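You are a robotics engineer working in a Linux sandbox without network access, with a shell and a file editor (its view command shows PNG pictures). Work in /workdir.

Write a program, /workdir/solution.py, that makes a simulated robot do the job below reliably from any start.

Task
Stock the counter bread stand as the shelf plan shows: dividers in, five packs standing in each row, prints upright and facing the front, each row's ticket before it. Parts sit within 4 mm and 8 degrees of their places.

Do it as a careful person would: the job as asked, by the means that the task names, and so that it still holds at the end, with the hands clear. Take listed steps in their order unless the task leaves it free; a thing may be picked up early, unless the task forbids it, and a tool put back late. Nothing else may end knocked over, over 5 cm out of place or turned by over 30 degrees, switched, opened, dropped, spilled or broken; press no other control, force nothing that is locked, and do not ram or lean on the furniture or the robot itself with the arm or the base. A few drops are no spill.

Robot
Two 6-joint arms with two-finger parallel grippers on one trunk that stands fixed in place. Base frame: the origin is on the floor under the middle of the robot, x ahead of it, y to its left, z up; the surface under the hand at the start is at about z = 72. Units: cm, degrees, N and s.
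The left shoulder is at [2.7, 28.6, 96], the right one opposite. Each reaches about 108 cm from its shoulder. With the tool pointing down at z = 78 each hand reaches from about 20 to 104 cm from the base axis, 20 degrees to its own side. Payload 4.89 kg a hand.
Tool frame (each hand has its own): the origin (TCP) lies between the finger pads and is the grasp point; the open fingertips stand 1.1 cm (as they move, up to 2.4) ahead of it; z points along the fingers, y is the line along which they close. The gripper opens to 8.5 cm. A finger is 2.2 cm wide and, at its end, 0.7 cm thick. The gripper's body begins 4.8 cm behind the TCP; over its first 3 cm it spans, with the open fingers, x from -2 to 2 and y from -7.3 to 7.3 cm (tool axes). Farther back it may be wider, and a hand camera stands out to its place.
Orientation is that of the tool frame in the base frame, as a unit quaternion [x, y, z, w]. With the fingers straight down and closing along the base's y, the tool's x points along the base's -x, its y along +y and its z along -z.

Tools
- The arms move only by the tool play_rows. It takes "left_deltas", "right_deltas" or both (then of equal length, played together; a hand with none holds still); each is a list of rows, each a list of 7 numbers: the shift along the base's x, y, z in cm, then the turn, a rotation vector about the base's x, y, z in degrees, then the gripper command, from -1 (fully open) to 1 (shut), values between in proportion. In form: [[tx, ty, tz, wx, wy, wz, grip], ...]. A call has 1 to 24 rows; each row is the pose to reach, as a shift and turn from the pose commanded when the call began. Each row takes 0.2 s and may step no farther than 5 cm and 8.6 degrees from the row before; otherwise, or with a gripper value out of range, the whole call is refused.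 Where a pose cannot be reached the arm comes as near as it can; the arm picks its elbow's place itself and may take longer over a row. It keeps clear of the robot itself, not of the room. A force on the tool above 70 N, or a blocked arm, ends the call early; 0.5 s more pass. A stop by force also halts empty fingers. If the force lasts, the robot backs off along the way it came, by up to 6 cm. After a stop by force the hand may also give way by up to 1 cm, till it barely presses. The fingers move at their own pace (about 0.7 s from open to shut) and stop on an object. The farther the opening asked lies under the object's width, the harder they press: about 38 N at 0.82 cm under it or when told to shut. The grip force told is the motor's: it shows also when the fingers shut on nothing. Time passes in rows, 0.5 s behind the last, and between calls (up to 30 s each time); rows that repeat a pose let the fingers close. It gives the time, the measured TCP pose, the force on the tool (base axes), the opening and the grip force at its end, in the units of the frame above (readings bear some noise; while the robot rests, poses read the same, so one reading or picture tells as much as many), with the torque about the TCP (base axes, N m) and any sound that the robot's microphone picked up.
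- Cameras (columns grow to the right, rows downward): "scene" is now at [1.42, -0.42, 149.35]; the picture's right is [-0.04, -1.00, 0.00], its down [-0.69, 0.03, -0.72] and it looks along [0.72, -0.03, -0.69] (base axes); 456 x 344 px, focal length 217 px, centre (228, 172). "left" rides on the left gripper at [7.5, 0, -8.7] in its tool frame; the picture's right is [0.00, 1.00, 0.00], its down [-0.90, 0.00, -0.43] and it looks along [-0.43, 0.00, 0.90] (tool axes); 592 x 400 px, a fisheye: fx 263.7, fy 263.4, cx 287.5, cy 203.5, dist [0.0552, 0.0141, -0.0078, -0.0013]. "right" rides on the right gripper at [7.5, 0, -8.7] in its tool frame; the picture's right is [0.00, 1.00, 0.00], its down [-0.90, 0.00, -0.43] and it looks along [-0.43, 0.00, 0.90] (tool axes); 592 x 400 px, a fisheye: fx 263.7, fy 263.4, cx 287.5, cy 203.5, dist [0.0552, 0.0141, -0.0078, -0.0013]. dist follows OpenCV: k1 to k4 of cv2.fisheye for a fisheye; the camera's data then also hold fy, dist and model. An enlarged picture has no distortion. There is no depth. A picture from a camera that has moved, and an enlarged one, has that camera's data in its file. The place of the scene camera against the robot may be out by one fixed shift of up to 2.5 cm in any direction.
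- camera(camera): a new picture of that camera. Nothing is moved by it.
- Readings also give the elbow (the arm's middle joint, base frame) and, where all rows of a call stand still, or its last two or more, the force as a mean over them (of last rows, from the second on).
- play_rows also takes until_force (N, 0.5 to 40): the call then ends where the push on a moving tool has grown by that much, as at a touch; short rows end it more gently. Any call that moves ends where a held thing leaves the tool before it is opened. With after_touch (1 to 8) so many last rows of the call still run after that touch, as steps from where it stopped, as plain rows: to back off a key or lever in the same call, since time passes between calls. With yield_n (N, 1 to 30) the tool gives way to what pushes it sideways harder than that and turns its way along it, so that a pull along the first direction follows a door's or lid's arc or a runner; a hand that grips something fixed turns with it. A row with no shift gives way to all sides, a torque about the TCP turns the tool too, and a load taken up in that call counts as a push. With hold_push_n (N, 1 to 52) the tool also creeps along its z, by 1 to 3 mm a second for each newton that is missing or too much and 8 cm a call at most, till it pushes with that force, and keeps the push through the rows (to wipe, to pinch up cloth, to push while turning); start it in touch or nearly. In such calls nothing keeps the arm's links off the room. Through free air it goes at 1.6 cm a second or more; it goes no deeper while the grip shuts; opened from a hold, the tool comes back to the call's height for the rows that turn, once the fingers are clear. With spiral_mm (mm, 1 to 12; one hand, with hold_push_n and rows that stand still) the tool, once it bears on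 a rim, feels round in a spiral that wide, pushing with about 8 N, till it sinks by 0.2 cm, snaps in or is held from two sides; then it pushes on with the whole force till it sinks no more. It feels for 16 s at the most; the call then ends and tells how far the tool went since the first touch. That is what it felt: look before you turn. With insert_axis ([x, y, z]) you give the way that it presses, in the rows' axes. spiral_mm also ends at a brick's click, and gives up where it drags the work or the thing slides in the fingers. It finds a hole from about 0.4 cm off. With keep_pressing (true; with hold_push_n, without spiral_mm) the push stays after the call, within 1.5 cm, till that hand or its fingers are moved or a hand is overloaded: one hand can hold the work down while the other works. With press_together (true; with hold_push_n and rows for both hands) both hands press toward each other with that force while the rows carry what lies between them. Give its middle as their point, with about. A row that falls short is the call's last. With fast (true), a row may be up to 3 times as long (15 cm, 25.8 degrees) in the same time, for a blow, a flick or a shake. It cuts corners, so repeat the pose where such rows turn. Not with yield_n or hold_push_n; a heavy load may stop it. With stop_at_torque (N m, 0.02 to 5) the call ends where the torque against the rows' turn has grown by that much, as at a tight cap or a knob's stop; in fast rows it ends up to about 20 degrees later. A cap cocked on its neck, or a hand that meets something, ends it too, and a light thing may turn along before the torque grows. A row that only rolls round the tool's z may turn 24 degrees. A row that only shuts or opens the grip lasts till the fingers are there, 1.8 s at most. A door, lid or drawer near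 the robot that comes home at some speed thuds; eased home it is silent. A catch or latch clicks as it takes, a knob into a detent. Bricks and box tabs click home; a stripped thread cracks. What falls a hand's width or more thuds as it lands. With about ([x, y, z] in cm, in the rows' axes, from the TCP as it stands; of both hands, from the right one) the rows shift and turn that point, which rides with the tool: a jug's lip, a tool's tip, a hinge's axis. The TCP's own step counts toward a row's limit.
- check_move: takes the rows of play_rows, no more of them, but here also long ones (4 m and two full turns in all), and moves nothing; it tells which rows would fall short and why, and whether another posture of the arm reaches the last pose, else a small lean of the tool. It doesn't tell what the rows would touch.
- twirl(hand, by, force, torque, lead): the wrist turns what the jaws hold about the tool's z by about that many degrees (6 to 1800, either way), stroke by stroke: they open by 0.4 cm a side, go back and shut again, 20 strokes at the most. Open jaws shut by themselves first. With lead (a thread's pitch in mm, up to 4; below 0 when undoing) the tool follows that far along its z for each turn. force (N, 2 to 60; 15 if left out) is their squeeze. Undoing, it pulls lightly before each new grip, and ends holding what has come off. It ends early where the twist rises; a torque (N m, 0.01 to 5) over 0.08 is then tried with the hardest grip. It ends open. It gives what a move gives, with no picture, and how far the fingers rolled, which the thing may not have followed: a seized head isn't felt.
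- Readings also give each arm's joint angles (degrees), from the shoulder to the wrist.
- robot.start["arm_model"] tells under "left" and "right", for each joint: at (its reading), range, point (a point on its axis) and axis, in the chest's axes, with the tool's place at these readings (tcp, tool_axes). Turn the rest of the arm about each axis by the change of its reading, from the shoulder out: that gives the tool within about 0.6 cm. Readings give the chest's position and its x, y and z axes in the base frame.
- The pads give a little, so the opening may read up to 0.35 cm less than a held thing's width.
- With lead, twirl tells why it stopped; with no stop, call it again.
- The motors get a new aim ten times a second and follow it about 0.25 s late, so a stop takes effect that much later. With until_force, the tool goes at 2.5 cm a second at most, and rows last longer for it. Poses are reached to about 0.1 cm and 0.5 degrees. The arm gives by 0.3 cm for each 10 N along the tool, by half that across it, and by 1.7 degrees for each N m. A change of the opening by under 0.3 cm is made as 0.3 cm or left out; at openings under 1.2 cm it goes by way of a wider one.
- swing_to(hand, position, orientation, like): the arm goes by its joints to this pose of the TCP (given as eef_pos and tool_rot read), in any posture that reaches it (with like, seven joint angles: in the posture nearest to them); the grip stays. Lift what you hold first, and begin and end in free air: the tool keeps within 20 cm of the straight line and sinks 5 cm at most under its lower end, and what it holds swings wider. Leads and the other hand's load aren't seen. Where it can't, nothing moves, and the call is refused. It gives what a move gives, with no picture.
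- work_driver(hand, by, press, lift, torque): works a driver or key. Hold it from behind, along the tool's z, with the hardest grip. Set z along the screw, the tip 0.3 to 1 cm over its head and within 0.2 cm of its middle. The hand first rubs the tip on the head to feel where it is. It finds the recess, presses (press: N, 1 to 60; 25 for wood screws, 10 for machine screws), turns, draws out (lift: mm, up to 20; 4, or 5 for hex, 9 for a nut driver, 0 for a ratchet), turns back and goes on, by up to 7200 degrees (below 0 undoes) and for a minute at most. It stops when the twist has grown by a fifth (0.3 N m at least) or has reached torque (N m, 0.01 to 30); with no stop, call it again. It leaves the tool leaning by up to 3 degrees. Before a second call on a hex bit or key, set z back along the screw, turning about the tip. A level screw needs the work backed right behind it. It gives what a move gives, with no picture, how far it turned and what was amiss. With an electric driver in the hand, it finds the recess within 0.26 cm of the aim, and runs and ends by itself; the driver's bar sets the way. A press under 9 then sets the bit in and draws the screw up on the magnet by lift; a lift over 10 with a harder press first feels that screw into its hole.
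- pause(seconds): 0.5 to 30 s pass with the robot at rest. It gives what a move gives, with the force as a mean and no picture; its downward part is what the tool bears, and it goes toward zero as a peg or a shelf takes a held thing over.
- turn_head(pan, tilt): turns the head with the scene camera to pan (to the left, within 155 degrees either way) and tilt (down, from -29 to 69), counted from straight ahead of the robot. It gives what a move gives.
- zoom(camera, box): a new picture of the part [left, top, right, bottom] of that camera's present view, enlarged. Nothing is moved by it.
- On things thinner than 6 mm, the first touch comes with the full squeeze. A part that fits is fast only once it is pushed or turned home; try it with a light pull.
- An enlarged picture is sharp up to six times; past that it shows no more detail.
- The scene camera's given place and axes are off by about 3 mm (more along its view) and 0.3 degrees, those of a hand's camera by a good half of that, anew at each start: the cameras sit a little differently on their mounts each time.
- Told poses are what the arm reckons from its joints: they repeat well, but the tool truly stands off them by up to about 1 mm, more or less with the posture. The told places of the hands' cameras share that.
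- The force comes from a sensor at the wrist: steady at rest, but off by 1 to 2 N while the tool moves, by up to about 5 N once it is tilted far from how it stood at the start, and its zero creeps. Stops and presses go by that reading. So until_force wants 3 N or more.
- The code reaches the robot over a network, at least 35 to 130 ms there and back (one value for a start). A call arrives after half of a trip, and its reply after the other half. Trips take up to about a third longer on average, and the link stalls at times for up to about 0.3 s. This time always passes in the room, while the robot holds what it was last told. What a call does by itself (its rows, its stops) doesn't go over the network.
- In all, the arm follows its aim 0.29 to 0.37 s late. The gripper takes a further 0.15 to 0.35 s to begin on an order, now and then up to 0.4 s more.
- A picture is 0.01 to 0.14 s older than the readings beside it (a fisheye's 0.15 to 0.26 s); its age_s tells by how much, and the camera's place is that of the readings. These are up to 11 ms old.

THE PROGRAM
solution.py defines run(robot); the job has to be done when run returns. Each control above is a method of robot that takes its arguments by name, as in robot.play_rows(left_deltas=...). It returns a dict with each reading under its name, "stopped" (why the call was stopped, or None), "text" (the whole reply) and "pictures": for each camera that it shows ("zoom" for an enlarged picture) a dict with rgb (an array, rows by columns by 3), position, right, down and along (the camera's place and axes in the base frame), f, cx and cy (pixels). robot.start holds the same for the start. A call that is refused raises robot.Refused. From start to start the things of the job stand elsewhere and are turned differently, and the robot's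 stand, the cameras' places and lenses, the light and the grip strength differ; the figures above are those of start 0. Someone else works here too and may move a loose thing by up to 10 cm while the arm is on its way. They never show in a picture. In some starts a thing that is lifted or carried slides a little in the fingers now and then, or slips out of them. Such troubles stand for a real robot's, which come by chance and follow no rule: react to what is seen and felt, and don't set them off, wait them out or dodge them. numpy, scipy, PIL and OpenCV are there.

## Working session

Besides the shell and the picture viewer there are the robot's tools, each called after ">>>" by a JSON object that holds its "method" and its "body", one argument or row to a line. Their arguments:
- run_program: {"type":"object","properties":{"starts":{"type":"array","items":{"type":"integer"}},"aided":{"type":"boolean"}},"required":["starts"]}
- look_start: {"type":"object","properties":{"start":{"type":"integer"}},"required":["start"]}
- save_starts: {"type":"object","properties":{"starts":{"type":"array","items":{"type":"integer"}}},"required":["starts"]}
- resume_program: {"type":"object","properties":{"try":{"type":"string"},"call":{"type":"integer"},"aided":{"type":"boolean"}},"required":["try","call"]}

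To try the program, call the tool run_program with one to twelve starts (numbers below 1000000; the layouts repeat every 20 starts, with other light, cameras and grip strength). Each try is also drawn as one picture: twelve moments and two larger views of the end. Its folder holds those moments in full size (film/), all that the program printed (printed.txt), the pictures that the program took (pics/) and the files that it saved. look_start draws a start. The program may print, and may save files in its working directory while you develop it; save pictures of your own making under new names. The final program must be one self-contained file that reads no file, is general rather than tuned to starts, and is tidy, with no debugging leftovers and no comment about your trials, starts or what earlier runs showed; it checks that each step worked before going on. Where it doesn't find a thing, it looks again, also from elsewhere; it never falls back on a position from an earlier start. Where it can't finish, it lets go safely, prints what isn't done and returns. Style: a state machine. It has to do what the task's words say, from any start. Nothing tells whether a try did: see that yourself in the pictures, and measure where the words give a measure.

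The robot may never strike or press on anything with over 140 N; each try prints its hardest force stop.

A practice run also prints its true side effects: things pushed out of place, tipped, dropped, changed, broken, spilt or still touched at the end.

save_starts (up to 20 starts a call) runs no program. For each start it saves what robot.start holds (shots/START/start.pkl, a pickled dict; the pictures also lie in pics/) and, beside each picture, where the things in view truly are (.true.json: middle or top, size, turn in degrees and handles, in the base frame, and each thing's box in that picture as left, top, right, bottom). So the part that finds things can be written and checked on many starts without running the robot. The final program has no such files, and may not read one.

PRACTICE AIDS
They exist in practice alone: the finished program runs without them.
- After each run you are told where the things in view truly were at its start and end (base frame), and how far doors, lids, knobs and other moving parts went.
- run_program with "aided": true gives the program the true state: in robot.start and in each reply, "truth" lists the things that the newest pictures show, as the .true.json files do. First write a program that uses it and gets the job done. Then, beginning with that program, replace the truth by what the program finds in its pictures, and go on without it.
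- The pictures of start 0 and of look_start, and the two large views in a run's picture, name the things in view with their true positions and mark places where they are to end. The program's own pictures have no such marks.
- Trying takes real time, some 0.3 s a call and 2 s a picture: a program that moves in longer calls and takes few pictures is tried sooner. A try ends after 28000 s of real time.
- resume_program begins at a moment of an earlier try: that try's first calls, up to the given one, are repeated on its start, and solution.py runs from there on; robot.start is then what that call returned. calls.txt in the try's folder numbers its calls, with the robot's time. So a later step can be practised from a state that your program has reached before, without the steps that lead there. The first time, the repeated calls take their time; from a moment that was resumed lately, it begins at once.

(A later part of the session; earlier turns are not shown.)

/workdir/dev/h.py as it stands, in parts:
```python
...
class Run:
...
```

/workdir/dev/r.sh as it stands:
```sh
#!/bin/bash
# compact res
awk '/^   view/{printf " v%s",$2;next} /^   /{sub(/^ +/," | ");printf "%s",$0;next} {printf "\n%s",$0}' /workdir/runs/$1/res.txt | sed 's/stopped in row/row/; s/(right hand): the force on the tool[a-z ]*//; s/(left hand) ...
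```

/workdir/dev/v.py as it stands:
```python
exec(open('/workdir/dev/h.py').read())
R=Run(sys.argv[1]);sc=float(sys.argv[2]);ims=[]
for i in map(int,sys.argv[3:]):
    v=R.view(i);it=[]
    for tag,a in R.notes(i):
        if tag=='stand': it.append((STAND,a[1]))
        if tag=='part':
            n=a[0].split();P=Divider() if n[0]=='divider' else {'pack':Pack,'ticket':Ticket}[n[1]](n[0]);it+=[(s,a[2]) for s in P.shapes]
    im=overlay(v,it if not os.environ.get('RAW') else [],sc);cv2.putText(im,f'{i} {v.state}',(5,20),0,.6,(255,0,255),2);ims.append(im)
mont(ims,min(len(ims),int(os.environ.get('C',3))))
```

>>> {"method": "run_program", "body": {
  "starts": [0,3,4,6,17,7,2,5,9,13,14,15],
  "aided": true
}}

```text
start 0: the program ran to its end; ended at 1057 s after 477 calls; force stops 0; side effects: none; picture: runs/020_start0/film.png
truly, at the start (base frame, cm): counter bread stand middle [76.9, -5.5, 76.0], turned -95.0 degrees; row divider middle [80.9, -47.7, 75.3], turned -74.0 degrees; row divider middle [81.8, -51.2, 75.3], turned -74.0 degrees; fresh soft roll pack middle [68.1, -35.3, 75.7], turned -86.0 degrees; fresh soft roll pack middle [73.3, -34.9, 75.7], turned -86.0 degrees; fresh soft roll pack middle [78.5, -34.5, 75.7], turned -86.0 degrees; fresh soft roll pack middle [83.7, -34.0, 75.7], turned -86.0 degrees; fresh soft roll pack middle [88.8, -33.6, 75.7], turned -86.0 degrees; soft roll ticket middle [98.6, -41.4, 75.0], turned -122.0 degrees; fresh milk roll pack middle [69.3, 40.7, 75.7], turned -88.0 degrees; fresh milk roll pack middle [74.5, 41.0, 75.7], turned -88.0 degrees; fresh milk roll pack middle [79.7, 41.2, 75.7], turned -88.0 degrees; fresh milk roll pack middle [84.9, 41.5, 75.7], turned -88.0 degrees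; fresh milk roll pack middle [90.0, 41.7, 75.7], turned -88.0 degrees; milk roll ticket middle [106.7, -28.5, 75.0], turned -122.0 degrees; fresh bean roll pack middle [69.9, 28.2, 75.7], turned -88.0 degrees
truly, at the end (base frame, cm): counter bread stand middle [76.9, -5.5, 76.0], turned -95.0 degrees; row divider middle [79.3, 0.7, 76.9], turned -95.0 degrees; row divider middle [78.3, -11.9, 76.9], turned -95.0 degrees; fresh soft roll pack middle [86.7, 6.4, 77.7], turned -94.0 degrees; fresh soft roll pack middle [83.1, 6.7, 77.7], turned -94.0 degrees; fresh soft roll pack middle [79.5, 6.9, 77.7], turned -94.0 degrees; fresh soft roll pack middle [75.9, 7.3, 77.7], turned -94.0 degrees; fresh soft roll pack middle [72.3, 7.6, 77.7], turned -94.0 degrees; soft roll ticket middle [65.8, 8.1, 75.0], turned -95.0 degrees; fresh milk roll pack middle [85.6, -6.2, 77.7], turned -95.0 degrees; fresh milk roll pack middle [82.0, -5.9, 77.7], turned -95.0 degrees; fresh milk roll pack middle [78.4, -5.6, 77.7], turned -94.0 degrees; fresh milk roll pack middle [74.8, -5.3, 77.7], turned -93.0 degrees; fresh milk roll pack middle [71.2, -5.0, 77.7], turned -93.0 degrees; milk roll ticket middle [64.7, -4.4, 75.0], turned -95.0 degrees; fresh bean roll pack middle [84.5, -18.9, 77.7], turned -94.0 degrees
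The stand is stocked.

start 3: the program ran to its end; ended at 290 s after 143 calls; force stops 0; side effects: row soft roll is still touched; picture: runs/020_start3/film.png
truly, at the start (base frame, cm): counter bread stand middle [82.2, 1.1, 76.0], turned 170.0 degrees; row divider middle [79.6, -39.9, 75.3], turned -81.0 degrees; row divider middle [80.1, -43.4, 75.3], turned -81.0 degrees; fresh soft roll pack middle [67.1, -25.4, 75.7], turned -87.0 degrees; fresh soft roll pack middle [72.3, -25.1, 75.7], turned -87.0 degrees; fresh soft roll pack middle [77.4, -24.8, 75.7], turned -87.0 degrees; fresh soft roll pack middle [82.6, -24.4, 75.7], turned -87.0 degrees; fresh soft roll pack middle [87.7, -24.1, 75.7], turned -87.0 degrees; soft roll ticket middle [98.0, -35.5, 75.0], turned -123.0 degrees; fresh milk roll pack middle [73.0, 43.0, 75.7], turned -91.0 degrees; fresh milk roll pack middle [78.2, 42.9, 75.7], turned -92.0 degrees; fresh milk roll pack middle [83.4, 42.8, 75.7], turned -91.0 degrees; fresh milk roll pack middle [88.6, 42.7, 75.7], turned -91.0 degrees; fresh milk roll pack middle [93.7, 42.6, 75.7], turned -92.0 degrees; milk roll ticket middle [106.3, -22.7, 75.0], turned -123.0 degrees; fresh bean roll pack middle [72.7, 30.5, 75.7], turned -91.0 degrees
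truly, at the end (base frame, cm): counter bread stand middle [82.2, 1.1, 76.0], turned 170.0 degrees; row divider middle [88.1, -1.8, 76.9], turned -10.0 degrees; row divider middle [75.7, 0.3, 76.9], turned 170.0 degrees; fresh soft roll pack middle [37.8, -52.0, 101.8], turned 1.0 degrees; fresh soft roll pack middle [72.2, -25.1, 75.7], turned -87.0 degrees; fresh soft roll pack middle [77.4, -24.8, 75.7], turned -87.0 degrees; fresh soft roll pack middle [82.6, -24.4, 75.7], turned -87.0 degrees; fresh soft roll pack middle [87.7, -24.1, 75.7], turned -87.0 degrees; soft roll ticket middle [98.0, -35.5, 75.0], turned -123.0 degrees; fresh milk roll pack middle [73.0, 43.0, 75.7], turned -91.0 degrees; fresh milk roll pack middle [78.2, 42.9, 75.7], turned -92.0 degrees; fresh milk roll pack middle [83.4, 42.8, 75.7], turned -91.0 degrees; fresh milk roll pack middle [88.6, 42.7, 75.7], turned -91.0 degrees; fresh milk roll pack middle [93.7, 42.6, 75.7], turned -92.0 degrees; milk roll ticket middle [106.3, -22.7, 75.0], turned -123.0 degrees; fresh bean roll pack middle [72.7, 30.5, 75.7], turned -91.0 degrees
Stopped: the green pack does not go in. Not done: green pack, green pack, green pack, green pack, green pack, pink pack, pink pack, pink pack, pink pack, pink pack, blue pack, blue pack, blue pack, blue pack, blue pack, green ticket, blue ticket, pink ticket

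start 4: the program ran to its end; ended at 251 s after 132 calls; force stops 0; side effects: row soft roll is still touched; picture: runs/020_start4/film.png
truly, at the start (base frame, cm): counter bread stand middle [78.3, -0.5, 76.0], turned -171.0 degrees; row divider middle [71.1, -39.1, 75.3], turned -118.0 degrees; row divider middle [69.4, -42.3, 75.3], turned -118.0 degrees; fresh soft roll pack middle [60.6, -24.9, 75.7], turned -90.0 degrees; fresh soft roll pack middle [65.8, -24.8, 75.7], turned -90.0 degrees; fresh soft roll pack middle [71.0, -24.7, 75.7], turned -90.0 degrees; fresh soft roll pack middle [76.2, -24.7, 75.7], turned -90.0 degrees; fresh soft roll pack middle [81.3, -24.6, 75.7], turned -90.0 degrees; soft roll ticket middle [95.4, -38.7, 75.0], turned -86.0 degrees; fresh milk roll pack middle [71.6, 41.9, 75.7], turned -82.0 degrees; fresh milk roll pack middle [76.8, 42.7, 75.7], turned -82.0 degrees; fresh milk roll pack middle [81.9, 43.4, 75.7], turned -82.0 degrees; fresh milk roll pack middle [87.0, 44.2, 75.7], turned -82.0 degrees; fresh milk roll pack middle [92.1, 44.9, 75.7], turned -83.0 degrees; milk roll ticket middle [94.3, -23.6, 75.0], turned -86.0 degrees; fresh bean roll pack middle [73.4, 29.5, 75.7], turned -82.0 degrees
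truly, at the end (base frame, cm): counter bread stand middle [78.3, -0.5, 76.0], turned -171.0 degrees; row divider middle [84.8, -1.3, 76.9], turned -171.0 degrees; row divider middle [72.4, -3.3, 76.9], turned -171.0 degrees; fresh soft roll pack middle [38.3, -52.0, 101.8], turned -178.0 degrees; fresh soft roll pack middle [65.8, -24.8, 75.7], turned -90.0 degrees; fresh soft roll pack middle [71.0, -24.7, 75.7], turned -90.0 degrees; fresh soft roll pack middle [76.2, -24.7, 75.7], turned -90.0 degrees; fresh soft roll pack middle [81.3, -24.6, 75.7], turned -90.0 degrees; soft roll ticket middle [95.4, -38.7, 75.0], turned -86.0 degrees; fresh milk roll pack middle [71.6, 41.9, 75.7], turned -82.0 degrees; fresh milk roll pack middle [76.8, 42.7, 75.7], turned -82.0 degrees; fresh milk roll pack middle [81.9, 43.4, 75.7], turned -82.0 degrees; fresh milk roll pack middle [87.0, 44.2, 75.7], turned -82.0 degrees; fresh milk roll pack middle [92.1, 44.9, 75.7], turned -83.0 degrees; milk roll ticket middle [94.3, -23.6, 75.0], turned -86.0 degrees; fresh bean roll pack middle [73.4, 29.5, 75.7], turned -82.0 degrees
Stopped: the green pack does not go in. Not done: green pack, green pack, green pack, green pack, green pack, pink pack, pink pack, pink pack, pink pack, pink pack, blue pack, blue pack, blue pack, blue pack, blue pack, green ticket, blue ticket, pink ticket

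start 6: the program ran to its end; ended at 927 s after 417 calls; force stops 0; side effects: none; picture: runs/020_start6/film.png
truly, at the start (base frame, cm): counter bread stand middle [72.2, -11.1, 76.0], turned -88.0 degrees; row divider middle [73.4, -54.4, 75.3], turned -71.0 degrees; row divider middle [74.6, -57.8, 75.3], turned -71.0 degrees; fresh soft roll pack middle [63.5, -38.8, 75.7], turned -90.0 degrees; fresh soft roll pack middle [68.7, -38.8, 75.7], turned -90.0 degrees; fresh soft roll pack middle [73.9, -38.8, 75.7], turned -90.0 degrees; fresh soft roll pack middle [79.1, -38.8, 75.7], turned -90.0 degrees; fresh soft roll pack middle [84.2, -38.8, 75.7], turned -91.0 degrees; soft roll ticket middle [92.9, -40.6, 75.0], turned -83.0 degrees; fresh milk roll pack middle [76.3, 36.0, 75.7], turned -102.0 degrees; fresh milk roll pack middle [81.4, 35.0, 75.7], turned -102.0 degrees; fresh milk roll pack middle [86.5, 34.0, 75.7], turned -101.0 degrees; fresh milk roll pack middle [91.6, 32.9, 75.7], turned -102.0 degrees; fresh milk roll pack middle [96.6, 32.0, 75.7], turned -102.0 degrees; milk roll ticket middle [91.1, -25.5, 75.0], turned -83.0 degrees; fresh bean roll pack middle [73.8, 23.7, 75.7], turned -102.0 degrees
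truly, at the end (base frame, cm): counter bread stand middle [72.2, -11.1, 76.0], turned -88.0 degrees; row divider middle [73.9, -4.8, 76.9], turned -88.0 degrees; row divider middle [74.3, -17.4, 76.9], turned -88.0 degrees; fresh soft roll pack middle [80.5, 2.0, 77.7], turned -88.0 degrees; fresh soft roll pack middle [76.9, 1.8, 77.7], turned -87.0 degrees; fresh soft roll pack middle [73.3, 1.5, 77.7], turned -87.0 degrees; fresh soft roll pack middle [69.8, 1.5, 77.7], turned -87.0 degrees; fresh soft roll pack middle [66.2, 1.4, 77.7], turned -87.0 degrees; soft roll ticket middle [59.6, 1.1, 75.0], turned -88.0 degrees; fresh milk roll pack middle [80.9, -10.9, 77.7], turned -87.0 degrees; fresh milk roll pack middle [77.3, -10.9, 77.7], turned -87.0 degrees; fresh milk roll pack middle [73.7, -11.0, 77.7], turned -87.0 degrees; fresh milk roll pack middle [70.2, -11.1, 77.7], turned -87.0 degrees; fresh milk roll pack middle [66.6, -11.2, 77.7], turned -87.0 degrees; milk roll ticket middle [60.0, -11.4, 75.0], turned -88.0 degrees; fresh bean roll pack middle [81.3, -23.3, 77.7], turned -88.0 degrees
The stand is stocked.

start 17: the program ran to its end; ended at 949 s after 445 calls; force stops 0; side effects: none; picture: runs/020_start17/film.png
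truly, at the start (base frame, cm): counter bread stand middle [81.2, 2.2, 76.0], turned -91.0 degrees; row divider middle [74.1, -42.1, 75.3], turned -102.0 degrees; row divider middle [73.4, -45.7, 75.3], turned -102.0 degrees; fresh soft roll pack middle [65.0, -28.9, 75.7], turned -86.0 degrees; fresh soft roll pack middle [70.1, -28.5, 75.7], turned -86.0 degrees; fresh soft roll pack middle [75.3, -28.0, 75.7], turned -86.0 degrees; fresh soft roll pack middle [80.5, -27.6, 75.7], turned -86.0 degrees; fresh soft roll pack middle [85.6, -27.2, 75.7], turned -86.0 degrees; soft roll ticket middle [102.0, -37.9, 75.0], turned -75.0 degrees; fresh milk roll pack middle [63.9, 42.5, 75.7], turned -90.0 degrees; fresh milk roll pack middle [69.1, 42.5, 75.7], turned -91.0 degrees; fresh milk roll pack middle [74.3, 42.4, 75.7], turned -90.0 degrees; fresh milk roll pack middle [79.5, 42.4, 75.7], turned -90.0 degrees; fresh milk roll pack middle [84.6, 42.4, 75.7], turned -91.0 degrees; milk roll ticket middle [98.0, -23.2, 75.0], turned -75.0 degrees; fresh bean roll pack middle [63.9, 30.0, 75.7], turned -90.0 degrees
truly, at the end (base frame, cm): counter bread stand middle [81.2, 2.2, 76.0], turned -91.0 degrees; row divider middle [83.1, 8.5, 76.9], turned -91.0 degrees; row divider middle [83.0, -4.1, 76.9], turned -91.0 degrees; fresh soft roll pack middle [90.0, 14.8, 77.7], turned -90.0 degrees; fresh soft roll pack middle [86.4, 14.7, 77.7], turned -90.0 degrees; fresh soft roll pack middle [82.8, 14.9, 77.7], turned -90.0 degrees; fresh soft roll pack middle [79.2, 14.9, 77.7], turned -90.0 degrees; fresh soft roll pack middle [75.6, 14.8, 77.7], turned -90.0 degrees; soft roll ticket middle [69.0, 15.0, 75.0], turned -91.0 degrees; fresh milk roll pack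 middle [89.9, 2.2, 77.7], turned -90.0 degrees; fresh milk roll pack middle [86.2, 2.2, 77.7], turned -89.0 degrees; fresh milk roll pack middle [82.7, 2.3, 77.7], turned -89.0 degrees; fresh milk roll pack middle [79.1, 2.3, 77.7], turned -89.0 degrees; fresh milk roll pack middle [75.5, 2.4, 77.7], turned -89.0 degrees; milk roll ticket middle [68.9, 2.3, 75.0], turned -91.0 degrees; fresh bean roll pack middle [89.8, -10.4, 77.7], turned -90.0 degrees
The stand is stocked.

start 7: the program ran to its end; ended at 401 s after 199 calls; force stops 0; side effects: none; picture: runs/020_start7/film.png
truly, at the start (base frame, cm): counter bread stand middle [70.8, -8.8, 76.0], turned -93.0 degrees; row divider middle [68.4, -53.5, 75.3], turned -70.0 degrees; row divider middle [69.6, -56.9, 75.3], turned -70.0 degrees; fresh soft roll pack middle [59.9, -40.7, 75.7], turned -88.0 degrees; fresh soft roll pack middle [65.1, -40.4, 75.7], turned -87.0 degrees; fresh soft roll pack middle [70.3, -40.1, 75.7], turned -87.0 degrees; fresh soft roll pack middle [75.5, -39.9, 75.7], turned -88.0 degrees; fresh soft roll pack middle [80.6, -39.6, 75.7], turned -88.0 degrees; soft roll ticket middle [88.4, -49.8, 75.0], turned -86.0 degrees; fresh milk roll pack middle [64.6, 37.5, 75.7], turned -98.0 degrees; fresh milk roll pack middle [69.7, 36.8, 75.7], turned -98.0 degrees; fresh milk roll pack middle [74.9, 36.1, 75.7], turned -98.0 degrees; fresh milk roll pack middle [80.0, 35.4, 75.7], turned -98.0 degrees; fresh milk roll pack middle [85.1, 34.8, 75.7], turned -99.0 degrees; milk roll ticket middle [87.3, -34.6, 75.0], turned -86.0 degrees; fresh bean roll pack middle [62.9, 25.1, 75.7], turned -98.0 degrees
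truly, at the end (base frame, cm): counter bread stand middle [70.8, -8.8, 76.0], turned -93.0 degrees; row divider middle [73.0, -2.7, 76.9], turned -93.0 degrees; row divider middle [72.3, -15.3, 76.9], turned -93.0 degrees; fresh soft roll pack middle [80.2, 3.4, 77.7], turned -93.0 degrees; fresh soft roll pack middle [76.6, 3.5, 77.7], turned -93.0 degrees; fresh soft roll pack middle [73.0, 3.6, 77.7], turned -92.0 degrees; fresh soft roll pack middle [69.4, 3.9, 77.7], turned -92.0 degrees; fresh soft roll pack middle [79.1, -41.2, 76.4], turned -93.0 degrees; soft roll ticket middle [88.4, -49.8, 75.0], turned -86.0 degrees; fresh milk roll pack middle [64.6, 37.5, 75.7], turned -98.0 degrees; fresh milk roll pack middle [69.7, 36.8, 75.7], turned -98.0 degrees; fresh milk roll pack middle [74.9, 36.1, 75.7], turned -98.0 degrees; fresh milk roll pack middle [80.0, 35.4, 75.7], turned -98.0 degrees; fresh milk roll pack middle [85.1, 34.8, 75.7], turned -99.0 degrees; milk roll ticket middle [87.3, -34.6, 75.0], turned -86.0 degrees; fresh bean roll pack middle [62.9, 25.1, 75.7], turned -98.0 degrees
Stopped: a green pack is not to be found. Not done: green pack, pink pack, pink pack, pink pack, pink pack, pink pack, blue pack, blue pack, blue pack, blue pack, blue pack, green ticket, blue ticket, pink ticket

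start 2: the program ran to its end; ended at 982 s after 444 calls; force stops 0; side effects: none; picture: runs/020_start2/film.png
truly, at the start (base frame, cm): counter bread stand middle [71.9, 0.8, 76.0], turned -93.0 degrees; row divider middle [71.8, -44.5, 75.3], turned -78.0 degrees; row divider middle [72.5, -48.0, 75.3], turned -78.0 degrees; fresh soft roll pack middle [59.1, -28.6, 75.7], turned -96.0 degrees; fresh soft roll pack middle [64.3, -29.1, 75.7], turned -95.0 degrees; fresh soft roll pack middle [69.5, -29.5, 75.7], turned -95.0 degrees; fresh soft roll pack middle [74.6, -30.0, 75.7], turned -96.0 degrees; fresh soft roll pack middle [79.7, -30.4, 75.7], turned -96.0 degrees; soft roll ticket middle [89.2, -46.0, 75.0], turned -92.0 degrees; fresh milk roll pack middle [73.2, 46.4, 75.7], turned -102.0 degrees; fresh milk roll pack middle [78.3, 45.4, 75.7], turned -102.0 degrees; fresh milk roll pack middle [83.4, 44.3, 75.7], turned -102.0 degrees; fresh milk roll pack middle [88.5, 43.3, 75.7], turned -102.0 degrees; fresh milk roll pack middle [93.5, 42.3, 75.7], turned -103.0 degrees; milk roll ticket middle [89.7, -30.8, 75.0], turned -92.0 degrees; fresh bean roll pack middle [70.7, 34.2, 75.7], turned -102.0 degrees
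truly, at the end (base frame, cm): counter bread stand middle [71.9, 0.8, 76.0], turned -93.0 degrees; row divider middle [74.1, 6.9, 76.9], turned -93.0 degrees; row divider middle [73.4, -5.7, 76.9], turned -93.0 degrees; fresh soft roll pack middle [81.3, 12.9, 77.7], turned -93.0 degrees; fresh soft roll pack middle [77.7, 13.0, 77.7], turned -93.0 degrees; fresh soft roll pack middle [74.1, 13.3, 77.7], turned -93.0 degrees; fresh soft roll pack middle [70.5, 13.4, 77.7], turned -92.0 degrees; fresh soft roll pack middle [66.9, 13.6, 77.7], turned -92.0 degrees; soft roll ticket middle [60.4, 14.0, 75.0], turned -93.0 degrees; fresh milk roll pack middle [80.6, 0.3, 77.7], turned -93.0 degrees; fresh milk roll pack middle [77.0, 0.4, 77.7], turned -94.0 degrees; fresh milk roll pack middle [73.5, 0.6, 77.7], turned -94.0 degrees; fresh milk roll pack middle [69.9, 0.8, 77.7], turned -93.0 degrees; fresh milk roll pack middle [66.3, 1.0, 77.7], turned -94.0 degrees; milk roll ticket middle [59.7, 1.4, 75.0], turned -93.0 degrees; fresh bean roll pack middle [79.9, -12.5, 77.7], turned -94.0 degrees
The stand is stocked.

start 5: the program ran to its end; ended at 956 s after 437 calls; force stops 0; side effects: none; picture: runs/020_start5/film.png
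truly, at the start (base frame, cm): counter bread stand middle [69.8, -16.0, 76.0], turned -89.0 degrees; row divider middle [68.3, -59.9, 75.3], turned -97.0 degrees; row divider middle [67.8, -63.5, 75.3], turned -97.0 degrees; fresh soft roll pack middle [57.2, -45.5, 75.7], turned -89.0 degrees; fresh soft roll pack middle [62.4, -45.4, 75.7], turned -89.0 degrees; fresh soft roll pack middle [67.6, -45.3, 75.7], turned -89.0 degrees; fresh soft roll pack middle [72.8, -45.2, 75.7], turned -89.0 degrees; fresh soft roll pack middle [77.9, -45.1, 75.7], turned -90.0 degrees; soft roll ticket middle [91.4, -56.3, 75.0], turned -117.0 degrees; fresh milk roll pack middle [58.0, 25.9, 75.7], turned -67.0 degrees; fresh milk roll pack middle [62.8, 28.0, 75.7], turned -67.0 degrees; fresh milk roll pack middle [67.6, 30.0, 75.7], turned -67.0 degrees; fresh milk roll pack middle [72.4, 32.1, 75.7], turned -67.0 degrees; fresh milk roll pack middle [77.1, 34.1, 75.7], turned -68.0 degrees; milk roll ticket middle [98.3, -42.8, 75.0], turned -117.0 degrees; fresh bean roll pack middle [62.9, 14.4, 75.7], turned -67.0 degrees
truly, at the end (base frame, cm): counter bread stand middle [69.8, -16.0, 76.0], turned -89.0 degrees; row divider middle [71.6, -9.6, 76.9], turned -89.0 degrees; row divider middle [71.8, -22.3, 76.9], turned -89.0 degrees; fresh soft roll pack middle [78.3, -3.3, 77.7], turned -89.0 degrees; fresh soft roll pack middle [74.6, -3.4, 77.7], turned -89.0 degrees; fresh soft roll pack middle [71.0, -3.4, 77.7], turned -88.0 degrees; fresh soft roll pack middle [67.4, -3.4, 77.7], turned -88.0 degrees; fresh soft roll pack middle [63.8, -3.4, 77.7], turned -88.0 degrees; soft roll ticket middle [57.3, -3.5, 75.0], turned -90.0 degrees; fresh milk roll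 pack middle [78.4, -15.7, 77.7], turned -88.0 degrees; fresh milk roll pack middle [74.8, -15.9, 77.7], turned -88.0 degrees; fresh milk roll pack middle [71.2, -15.9, 77.7], turned -88.0 degrees; fresh milk roll pack middle [67.6, -15.9, 77.7], turned -88.0 degrees; fresh milk roll pack middle [64.0, -16.1, 77.7], turned -88.0 degrees; milk roll ticket middle [57.5, -16.2, 75.0], turned -90.0 degrees; fresh bean roll pack middle [78.6, -28.5, 77.7], turned -89.0 degrees
The stand is stocked.

start 9: the program ran to its end; ended at 935 s after 428 calls; force stops 0; side effects: none; picture: runs/020_start9/film.png
truly, at the start (base frame, cm): counter bread stand middle [71.9, -9.7, 76.0], turned -97.0 degrees; row divider middle [64.6, -49.4, 75.3], turned -100.0 degrees; row divider middle [63.9, -52.9, 75.3], turned -100.0 degrees; fresh soft roll pack middle [52.5, -39.0, 75.7], turned -91.0 degrees; fresh soft roll pack middle [57.7, -39.1, 75.7], turned -91.0 degrees; fresh soft roll pack middle [62.9, -39.2, 75.7], turned -91.0 degrees; fresh soft roll pack middle [68.1, -39.2, 75.7], turned -91.0 degrees; fresh soft roll pack middle [73.2, -39.3, 75.7], turned -92.0 degrees; soft roll ticket middle [92.3, -51.2, 75.0], turned -71.0 degrees; fresh milk roll pack middle [63.7, 32.5, 75.7], turned -81.0 degrees; fresh milk roll pack middle [68.8, 33.3, 75.7], turned -81.0 degrees; fresh milk roll pack middle [73.9, 34.1, 75.7], turned -81.0 degrees; fresh milk roll pack middle [79.1, 34.9, 75.7], turned -81.0 degrees; fresh milk roll pack middle [84.1, 35.8, 75.7], turned -82.0 degrees; milk roll ticket middle [87.3, -36.9, 75.0], turned -71.0 degrees; fresh bean roll pack middle [65.6, 20.1, 75.7], turned -81.0 degrees
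truly, at the end (base frame, cm): counter bread stand middle [71.9, -9.7, 76.0], turned -97.0 degrees; row divider middle [74.6, -3.8, 76.9], turned -97.0 degrees; row divider middle [72.9, -16.3, 76.9], turned -98.0 degrees; fresh soft roll pack middle [82.2, 1.6, 77.7], turned -97.0 degrees; fresh soft roll pack middle [78.6, 2.0, 77.7], turned -97.0 degrees; fresh soft roll pack middle [75.0, 2.5, 77.7], turned -96.0 degrees; fresh soft roll pack middle [71.5, 3.0, 77.7], turned -96.0 degrees; fresh soft roll pack middle [67.9, 3.5, 77.7], turned -96.0 degrees; soft roll ticket middle [61.4, 4.3, 75.0], turned -98.0 degrees; fresh milk roll pack middle [80.5, -10.8, 77.7], turned -97.0 degrees; fresh milk roll pack middle [76.9, -10.4, 77.7], turned -97.0 degrees; fresh milk roll pack middle [73.4, -9.9, 77.7], turned -96.0 degrees; fresh milk roll pack middle [69.8, -9.5, 77.7], turned -96.0 degrees; fresh milk roll pack middle [66.2, -8.9, 77.7], turned -95.0 degrees; milk roll ticket middle [59.7, -8.2, 75.0], turned -97.0 degrees; fresh bean roll pack middle [78.9, -23.4, 77.7], turned -96.0 degrees
The stand is stocked.

start 13: the program ran to its end; ended at 899 s after 419 calls; force stops 0; side effects: none; picture: runs/020_start13/film.png
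truly, at the start (base frame, cm): counter bread stand middle [73.4, 1.8, 76.0], turned -87.0 degrees; row divider middle [64.5, -39.7, 75.3], turned -93.0 degrees; row divider middle [64.3, -43.3, 75.3], turned -93.0 degrees; fresh soft roll pack middle [54.2, -29.6, 75.7], turned -86.0 degrees; fresh soft roll pack middle [59.4, -29.2, 75.7], turned -86.0 degrees; fresh soft roll pack middle [64.6, -28.8, 75.7], turned -86.0 degrees; fresh soft roll pack middle [69.8, -28.4, 75.7], turned -86.0 degrees; fresh soft roll pack middle [74.9, -28.0, 75.7], turned -86.0 degrees; soft roll ticket middle [83.7, -45.2, 75.0], turned -98.0 degrees; fresh milk roll pack middle [61.1, 46.8, 75.7], turned -94.0 degrees; fresh milk roll pack middle [66.3, 46.5, 75.7], turned -94.0 degrees; fresh milk roll pack middle [71.5, 46.1, 75.7], turned -94.0 degrees; fresh milk roll pack middle [76.7, 45.8, 75.7], turned -94.0 degrees; fresh milk roll pack middle [81.8, 45.5, 75.7], turned -94.0 degrees; milk roll ticket middle [85.8, -30.1, 75.0], turned -98.0 degrees; fresh bean roll pack middle [60.4, 34.3, 75.7], turned -94.0 degrees
truly, at the end (base frame, cm): counter bread stand middle [73.4, 1.8, 76.0], turned -87.0 degrees; row divider middle [74.9, 8.2, 76.9], turned -87.0 degrees; row divider middle [75.6, -4.3, 76.9], turned -87.0 degrees; fresh soft roll pack middle [81.3, 14.9, 77.7], turned -87.0 degrees; fresh soft roll pack middle [77.7, 14.7, 77.7], turned -86.0 degrees; fresh soft roll pack middle [74.1, 14.6, 77.7], turned -86.0 degrees; fresh soft roll pack middle [70.5, 14.3, 77.7], turned -86.0 degrees; fresh soft roll pack middle [66.9, 14.0, 77.7], turned -85.0 degrees; soft roll ticket middle [60.4, 13.7, 75.0], turned -87.0 degrees; fresh milk roll pack middle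 [82.0, 2.4, 77.7], turned -86.0 degrees; fresh milk roll pack middle [78.4, 2.2, 77.7], turned -86.0 degrees; fresh milk roll pack middle [74.9, 1.9, 77.7], turned -85.0 degrees; fresh milk roll pack middle [71.2, 1.9, 77.7], turned -84.0 degrees; fresh milk roll pack middle [67.6, 1.6, 77.7], turned -85.0 degrees; milk roll ticket middle [85.7, -30.1, 75.0], turned -98.0 degrees; fresh bean roll pack middle [82.8, -10.1, 77.7], turned -86.0 degrees
Stopped: a blue ticket is not to be found. Not done: blue ticket, pink ticket

start 14: the program ran to its end; ended at 909 s after 407 calls; force stops 0; side effects: none; picture: runs/020_start14/film.png
truly, at the start (base frame, cm): counter bread stand middle [72.4, 1.0, 76.0], turned -95.0 degrees; row divider middle [73.6, -42.6, 75.3], turned -73.0 degrees; row divider middle [74.6, -46.0, 75.3], turned -73.0 degrees; fresh soft roll pack middle [60.9, -29.9, 75.7], turned -91.0 degrees; fresh soft roll pack middle [66.1, -29.9, 75.7], turned -91.0 degrees; fresh soft roll pack middle [71.3, -29.9, 75.7], turned -91.0 degrees; fresh soft roll pack middle [76.5, -29.9, 75.7], turned -91.0 degrees; fresh soft roll pack middle [81.6, -29.9, 75.7], turned -91.0 degrees; soft roll ticket middle [96.0, -43.8, 75.0], turned -99.0 degrees; fresh milk roll pack middle [74.5, 47.5, 75.7], turned -108.0 degrees; fresh milk roll pack middle [79.4, 46.0, 75.7], turned -108.0 degrees; fresh milk roll pack middle [84.4, 44.4, 75.7], turned -108.0 degrees; fresh milk roll pack middle [89.4, 42.8, 75.7], turned -108.0 degrees; fresh milk roll pack middle [94.2, 41.3, 75.7], turned -108.0 degrees; milk roll ticket middle [98.5, -28.8, 75.0], turned -99.0 degrees; fresh bean roll pack middle [70.7, 35.6, 75.7], turned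 -108.0 degrees
truly, at the end (base frame, cm): counter bread stand middle [72.4, 1.0, 76.0], turned -95.0 degrees; row divider middle [74.9, 7.1, 76.9], turned -95.0 degrees; row divider middle [73.7, -5.5, 76.9], turned -95.0 degrees; fresh soft roll pack middle [82.2, 12.9, 77.7], turned -95.0 degrees; fresh soft roll pack middle [78.6, 13.1, 77.7], turned -95.0 degrees; fresh soft roll pack middle [75.0, 13.4, 77.7], turned -95.0 degrees; fresh soft roll pack middle [71.4, 13.7, 77.7], turned -94.0 degrees; fresh soft roll pack middle [67.8, 14.1, 77.7], turned -94.0 degrees; soft roll ticket middle [61.3, 14.7, 75.0], turned -95.0 degrees; fresh milk roll pack middle [81.1, 0.3, 77.7], turned -95.0 degrees; fresh milk roll pack middle [77.5, 0.6, 77.7], turned -94.0 degrees; fresh milk roll pack middle [73.9, 1.0, 77.7], turned -94.0 degrees; fresh milk roll pack middle [70.3, 1.3, 77.7], turned -93.0 degrees; fresh milk roll pack middle [66.7, 1.6, 77.7], turned -93.0 degrees; milk roll ticket middle [60.2, 2.1, 75.0], turned -95.0 degrees; fresh bean roll pack middle [79.9, -12.3, 77.7], turned -94.0 degrees
The stand is stocked.

start 15: the program ran to its end; ended at 956 s after 435 calls; force stops 0; side effects: none; picture: runs/020_start15/film.png
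truly, at the start (base frame, cm): counter bread stand middle [75.9, 1.5, 76.0], turned -93.0 degrees; row divider middle [67.8, -40.7, 75.3], turned -79.0 degrees; row divider middle [68.5, -44.3, 75.3], turned -79.0 degrees; fresh soft roll pack middle [62.0, -29.9, 75.7], turned -88.0 degrees; fresh soft roll pack middle [67.1, -29.7, 75.7], turned -88.0 degrees; fresh soft roll pack middle [72.3, -29.5, 75.7], turned -88.0 degrees; fresh soft roll pack middle [77.5, -29.2, 75.7], turned -88.0 degrees; fresh soft roll pack middle [82.6, -29.0, 75.7], turned -88.0 degrees; soft roll ticket middle [94.6, -45.2, 75.0], turned -74.0 degrees; fresh milk roll pack middle [74.3, 48.6, 75.7], turned -109.0 degrees; fresh milk roll pack middle [79.2, 46.9, 75.7], turned -109.0 degrees; fresh milk roll pack middle [84.1, 45.2, 75.7], turned -109.0 degrees; fresh milk roll pack middle [89.0, 43.5, 75.7], turned -109.0 degrees; fresh milk roll pack middle [93.9, 41.9, 75.7], turned -110.0 degrees; milk roll ticket middle [90.3, -30.6, 75.0], turned -74.0 degrees; fresh bean roll pack middle [70.2, 36.7, 75.7], turned -109.0 degrees
truly, at the end (base frame, cm): counter bread stand middle [75.9, 1.5, 76.0], turned -93.0 degrees; row divider middle [78.1, 7.7, 76.9], turned -93.0 degrees; row divider middle [77.5, -4.9, 76.9], turned -93.0 degrees; fresh soft roll pack middle [85.3, 13.7, 77.7], turned -93.0 degrees; fresh soft roll pack middle [81.7, 13.8, 77.7], turned -93.0 degrees; fresh soft roll pack middle [78.1, 13.9, 77.7], turned -93.0 degrees; fresh soft roll pack middle [74.5, 14.2, 77.7], turned -93.0 degrees; fresh soft roll pack middle [70.9, 14.3, 77.7], turned -93.0 degrees; soft roll ticket middle [64.4, 14.7, 75.0], turned -93.0 degrees; fresh milk roll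 pack middle [84.6, 1.1, 77.7], turned -92.0 degrees; fresh milk roll pack middle [81.0, 1.4, 77.7], turned -92.0 degrees; fresh milk roll pack middle [77.4, 1.5, 77.7], turned -91.0 degrees; fresh milk roll pack middle [73.8, 1.7, 77.7], turned -92.0 degrees; fresh milk roll pack middle [70.2, 1.8, 77.7], turned -91.0 degrees; milk roll ticket middle [63.7, 2.1, 75.0], turned -93.0 degrees; fresh bean roll pack middle [83.9, -11.7, 77.7], turned -93.0 degrees
The stand is stocked.
```

```bash
cd /workdir/dev; mkdir -p bak; cp -r src bak/src020; cat > s.py <<'E'
# event summary
import re,sys,glob
import numpy as np
for d in sorted(glob.glob(f'/workdir/runs/{sys.argv[1]}_start*')):
    o=[];st=None;L=[];cnt={}
    for l in open(d+'/res.txt'):
        if l.startswith('END'): 
            L+=[90-int(x) for x in re.findall(r't(\d+)\)',l) if 'pack' in l];continue
        if l[0]!=' ':
            w=l.split();st=w[0];cnt[st]=cnt.get(st,0)+1
            if 'call' in w: k=w[w.index('call')-1]
            if st in('back_out','lost','give_up','Traceback'): o.append(f'{st}@{k}')
            continue
        m=re.match(r' +part (\w+ ?\w*) (\S+) at \[(.*?)\] roll,lean \[(.*?)\]',l)
        if m and st=='align':
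            z=float(m[3].split()[2])
            if z<14.0 or float(m[2])<.4: o.append(f'slide@{k}:{14.4-z:.1f}/{m[2]}')
        if l.split()[0]=='sag' and float(l.split()[1])>.25: o.append(f'sag@{k}:'+l.split()[1])
        if 'THUD' in l: o.append(f'THUD@{k}')
        if 'STOP' in l and st not in('perch','feel_wall','insert') and not(st=='grasp' and 'left the' in l): o.append(f'stop:{st}@{k}')
    print(d[14:],'find',cnt.get('find'),'appr',cnt.get('approach'),'grasp',cnt.get('grasp'),'lean',min(L,default=0),max(L,default=0),'|',*o[:int(sys.argv[2]) if len(sys.argv)>2 else 14])
E
python s.py 020; ./r.sh 020_start3 | grep "pack 2 " | head -14 | cut -c1-250;  ./r.sh 020_start7 | grep "pack 6 " | cut -c1-250; ./r.sh 020_start13 | grep "ticket 18 " | cut -c1-250
```

```text
020_start0 find 10 appr 23 grasp 23 lean 15 18 | sag@0:1.15 sag@1:0.32 stop:carry@13 lost@13 back_out@18 back_out@18
020_start13 find 8 appr 19 grasp 18 lean 15 19 | sag@0:0.35 sag@1:0.36 give_up@18
020_start14 find 7 appr 20 grasp 20 lean 16 20 | sag@0:0.3 sag@1:0.36
020_start15 find 7 appr 20 grasp 20 lean 16 18 | sag@0:0.27 sag@1:0.31 slide@7:0.4/0.56
020_start17 find 7 appr 20 grasp 20 lean 15 17 | sag@0:0.34 sag@1:0.35 slide@16:0.2/0.39 back_out@19 back_out@19
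020_start2 find 9 appr 20 grasp 20 lean 11 17 | sag@0:0.31 sag@1:0.29 slide@7:0.2/0.37 slide@8:0.1/0.32 stop:lean@8 slide@12:0.1/0.3 slide@13:0.1/0.36 stop:lean@13 slide@14:0.1/0.33 stop:lean@14 slide@15:0.2/0.35 stop:lean@15 slide@16:0.1/0.36
020_start3 find 2 appr 3 grasp 3 lean 3 16 | sag@0:0.61 back_out@0 sag@1:0.44 back_out@2 back_out@2 back_out@2 back_out@2 back_out@2 back_out@2 back_out@2 back_out@2 give_up@2
020_start4 find 2 appr 3 grasp 3 lean 6 16 | sag@0:0.52 sag@1:0.65 back_out@2 back_out@2 back_out@2 back_out@2 back_out@2 back_out@2 back_out@2 back_out@2 give_up@2
020_start5 find 7 appr 20 grasp 20 lean 15 23 | sag@0:0.28 back_out@0 back_out@1
020_start6 find 8 appr 20 grasp 20 lean 15 19 | sag@0:0.36 sag@1:0.34 slide@9:0.5/0.45
020_start7 find 4 appr 7 grasp 7 lean -37 18 | sag@0:0.29 sag@1:0.3 stop:carry@6 lost@6 give_up@6
020_start9 find 7 appr 20 grasp 20 lean 17 21 | sag@0:0.31 sag@1:0.48
choose green pack 2 call 76 t 165.8
find green pack 2 call 76 t 165.8 v12
approach green pack 2 call 78 t 170.6 | leg right [ 7.85 7.85 -89.75] [ 8.68 12.6 5.7 ] v13 | part green pack 1.0 at [ 28.68 -10.37 3.64] roll,lean [-0.1 15.1] yaw 103.7 err [ 0.04 -0.14 -0.06] dyaw 0.9 truetilt 75
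grasp green pack 2 call 80 t 176.7
carry green pack 2 call 83 t 183.6
align green pack 2 call 86 t 195.3 v14 | stand 0.86 [ 0.11 0.03 -0.08 0.28] | part green pack 0.71 at [ 7.97 0.81 14.09] roll,lean [-0.1 2.9] yaw -0.2 err [ 0.11 -0.01 -0.31] dyaw -0.9 truetilt 86
enter green pack 2 call 87 t 195.3
insert green pack 2 call 88 t 197.8 | in [-1.24 0.46 6.77] [-0.8 -0.9 -0.4] TRUE [ 7.81 11.28 12.8 ] y-17 t92 h[81.4, 88.2]
back_out green pack 2 call 90 t 201.6
carry green pack 2 call 91 t 203.2
align green pack 2 call 93 t 206.9 v15 | stand 0.87 [ 0.1 0.08 -0.04 0.07] | part green pack 0.77 at [ 7.82 0.84 14.49] roll,lean [-0.1 -0.8] yaw 0.3 err [ 0.17 -0.02 -0.31] dyaw -0.6 truetilt 89
enter green pack 2 call 94 t 206.9
insert green pack 2 call 95 t 209.5 | in [-1.12 0.56 7.01] [-1.8 -0.3 0.6] TRUE [ 7.65 11.39 13. ] y-17 t92 h[81.6, 88.4]
back_out green pack 2 call 97 t 213.3
choose green pack 6 call 146 t 320.8
approach green pack 6 call 146 t 320.8 | leg right [ 0. 0. -90.] [-5.84 12.6 5.7 ] v28 | part green pack 1.0 at [ 11.57 -30.07 3.82] roll,lean [-0. 15.4] yaw 6.0 err [0.09 0.05 0.12] dyaw 0.7 truetilt 75
grasp green pack 6 call 148 t 325.3
carry green pack 6 call 151 t 331.9 | STOP call 153 row 6 (right hand): the held thing left the tool; ([77.07, -33.97, 90.06], [-0.3, -0.3, 0.4]) TRUE [ 10.19 -31.86 4.4 ] y0 t127 h[71.1, 81.6]
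lost green pack 6 call 153 t 335.7
find green pack 6 call 154 t 337.4 v29 v30 v31 v32 v33 v34
find green pack 6 call 175 t 365.4 v35 v36 v37 v38 v39 v40
give_up green pack 6 call 196 t 395.4 a green pack is not to be found v41
choose blue ticket 18 call 382 t 842.6
find blue ticket 18 call 382 t 842.6 v78 v79 v80
approach blue ticket 18 call 388 t 853.3 | leg right [ 0. 0. -90.] [-12.25 0. 3. ] v81
find blue ticket 18 call 390 t 858.8 v82 v83 v84
find blue ticket 18 call 403 t 877.9 v85 v86 v87
give_up blue ticket 18 call 416 t 895.0 a blue ticket is not to be found v88
```

```bash
cd /workdir/dev; sed -n 86,92p ../runs/020_start3/calls.txt | cut -c1-400; python - <<'E'
exec(open('/workdir/dev/h.py').read())
for r,ns in (('020_start3',(86,88,89,90)),('020_start4',(74,75,76,77,78,79))):
  R=Run(r)
  for n in ns:
    c=R.calls[n];print(n,{k:v for k,v in c.items() if k!='truth' and not k.startswith(('left','chest','head')) and 'force' not in k and 'torque' not in k})
E
python v.py 020_start13 1 80 81 84; cp /tmp/m.png /tmp/m2.png; RAW=1 python v.py 020_start7 1 30 31 32; python -c "
import cv2,numpy as np;cv2.imwrite('/tmp/m.png',np.vstack([cv2.imread('/tmp/m2.png'),cv2.imread('/tmp/m.png')]))"
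```

```text
86 195.3 s play_rows
87 195.4 s zoom
88 197.8 s play_rows
89 199.0 s play_rows
90 201.6 s play_rows
91 203.2 s play_rows
92 204.6 s play_rows
86 {'stopped': None, 'time_s': 195.3, 'right_eef_pos': [81.27, -6.92, 88.49], 'right_tool_rot': [0.993, -0.084, 0.088, 0.007], 'right_opening': 3.47, 'right_joint angles': [17.0, 48.4, 0.0, 61.7, 119.2, 94.5, -153.6], 'right_elbow': [36.2, -32.0, 124.19], "right joints allow a turn about the tool's z of": [320.0, -20.0]}
88 {'stopped': None, 'time_s': 197.8, 'right_eef_pos': [91.51, -8.04, 88.53], 'right_tool_rot': [0.969, -0.226, 0.074, 0.069], 'right_opening': 3.47, 'right_joint angles': [16.2, 76.6, 0.0, 4.9, 85.2, 101.1, -138.0], 'right_elbow': [45.5, -29.8, 105.79], 'right hand out of reach, approached as far as the arm can': 'row 7 (row 7: joint 3 at its end (1 is at the shoulder); short by 1.9 cm and 3.0 degrees)', "right joints allow a turn about the tool's z of": [310.0, -30.0]}
89 {'stopped': None, 'time_s': 199.0, 'right_eef_pos': [91.64, -8.11, 88.25], 'right_tool_rot': [0.968, -0.229, 0.074, 0.069], 'right_opening': 3.47, 'right_joint angles': [16.1, 77.9, 0.0, 2.6, 84.1, 101.1, -137.6], 'right_elbow': [45.7, -29.8, 104.9], 'right hand out of reach, approached as far as the arm can': 'row 2 (row 2: joint 3 at its end (1 is at the shoulder); short by 0.5 cm and 1.0 degrees)', "right joints allow a turn about the tool's z of": [310.0, -30.0]}
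90 {'stopped': None, 'time_s': 201.6, 'right_eef_pos': [91.7, -8.16, 86.86], 'right_tool_rot': [0.968, -0.229, 0.074, 0.07], 'right_opening': 3.47, 'right_joint angles': [16.1, 76.0, 0.0, 8.6, 88.2, 101.1, -137.6], 'right_elbow': [45.39, -29.9, 106.3], "right joints allow a turn about the tool's z of": [310.0, -30.0]}
74 {'stopped': None, 'time_s': 154.3, 'right_eef_pos': [82.13, -7.81, 88.55], 'right_tool_rot': [-0.081, 0.993, 0.005, 0.088], 'right_opening': 3.53, 'right_joint angles': [15.3, 48.2, 0.0, 62.3, 120.5, 91.3, 5.9], 'right_elbow': [36.39, -33.02, 124.29], "right joints allow a turn about the tool's z of": [170.0, -180.0]}
75 {'stopped': None, '0.99 times; it has an f, cx and cy of its own': ''}
76 {'stopped': None, 'time_s': 156.5, 'right_eef_pos': [91.33, -5.59, 88.55], 'right_tool_rot': [0.082, 0.99, -0.076, 0.082], 'right_opening': 3.53, 'right_joint angles': [17.9, 76.5, 0.0, 5.7, 87.7, 101.7, 26.8], 'right_elbow': [45.12, -28.71, 105.9], 'right hand out of reach, approached as far as the arm can': 'row 6 (row 6: joint 3 at its end (1 is at the shoulder); short by 0.6 cm and 1.0 degrees)', "right joints allow a turn about the tool's z of": [140.0, -200.0]}
77 {'stopped': None, 'time_s': 158.2, 'right_eef_pos': [91.63, -5.68, 87.12], 'right_tool_rot': [0.086, 0.99, -0.076, 0.082], 'right_opening': 3.53, 'right_joint angles': [17.8, 77.8, 0.0, 5.1, 88.3, 101.8, 27.2], 'right_elbow': [45.38, -28.7, 104.88], 'right hand out of reach, approached as far as the arm can': 'row 5 (row 5: joint 3 at its end (1 is at the shoulder); short by 0.5 cm and 1.0 degrees)', "right joints allow a turn about the tool's z of": [140.0, -200.0]}
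78 {'stopped': None, 'time_s': 160.3, 'right_eef_pos': [91.6, -5.68, 86.4], 'right_tool_rot': [0.086, 0.99, -0.076, 0.082], 'right_opening': 3.53, 'right_joint angles': [17.8, 76.7, 0.0, 8.5, 90.5, 101.8, 27.2], 'right_elbow': [45.21, -28.7, 105.81], "right joints allow a turn about the tool's z of": [140.0, -200.0]}
79 {'stopped': None, 'time_s': 162.0, 'right_eef_pos': [91.54, -5.76, 88.09], 'right_tool_rot': [0.086, 0.99, -0.076, 0.082], 'right_opening': 3.53, 'right_joint angles': [17.7, 77.9, 0.0, 3.6, 86.9, 101.8, 27.1], 'right_elbow': [45.41, -28.71, 104.9], "right joints allow a turn about the tool's z of": [140.0, -200.0]}
```

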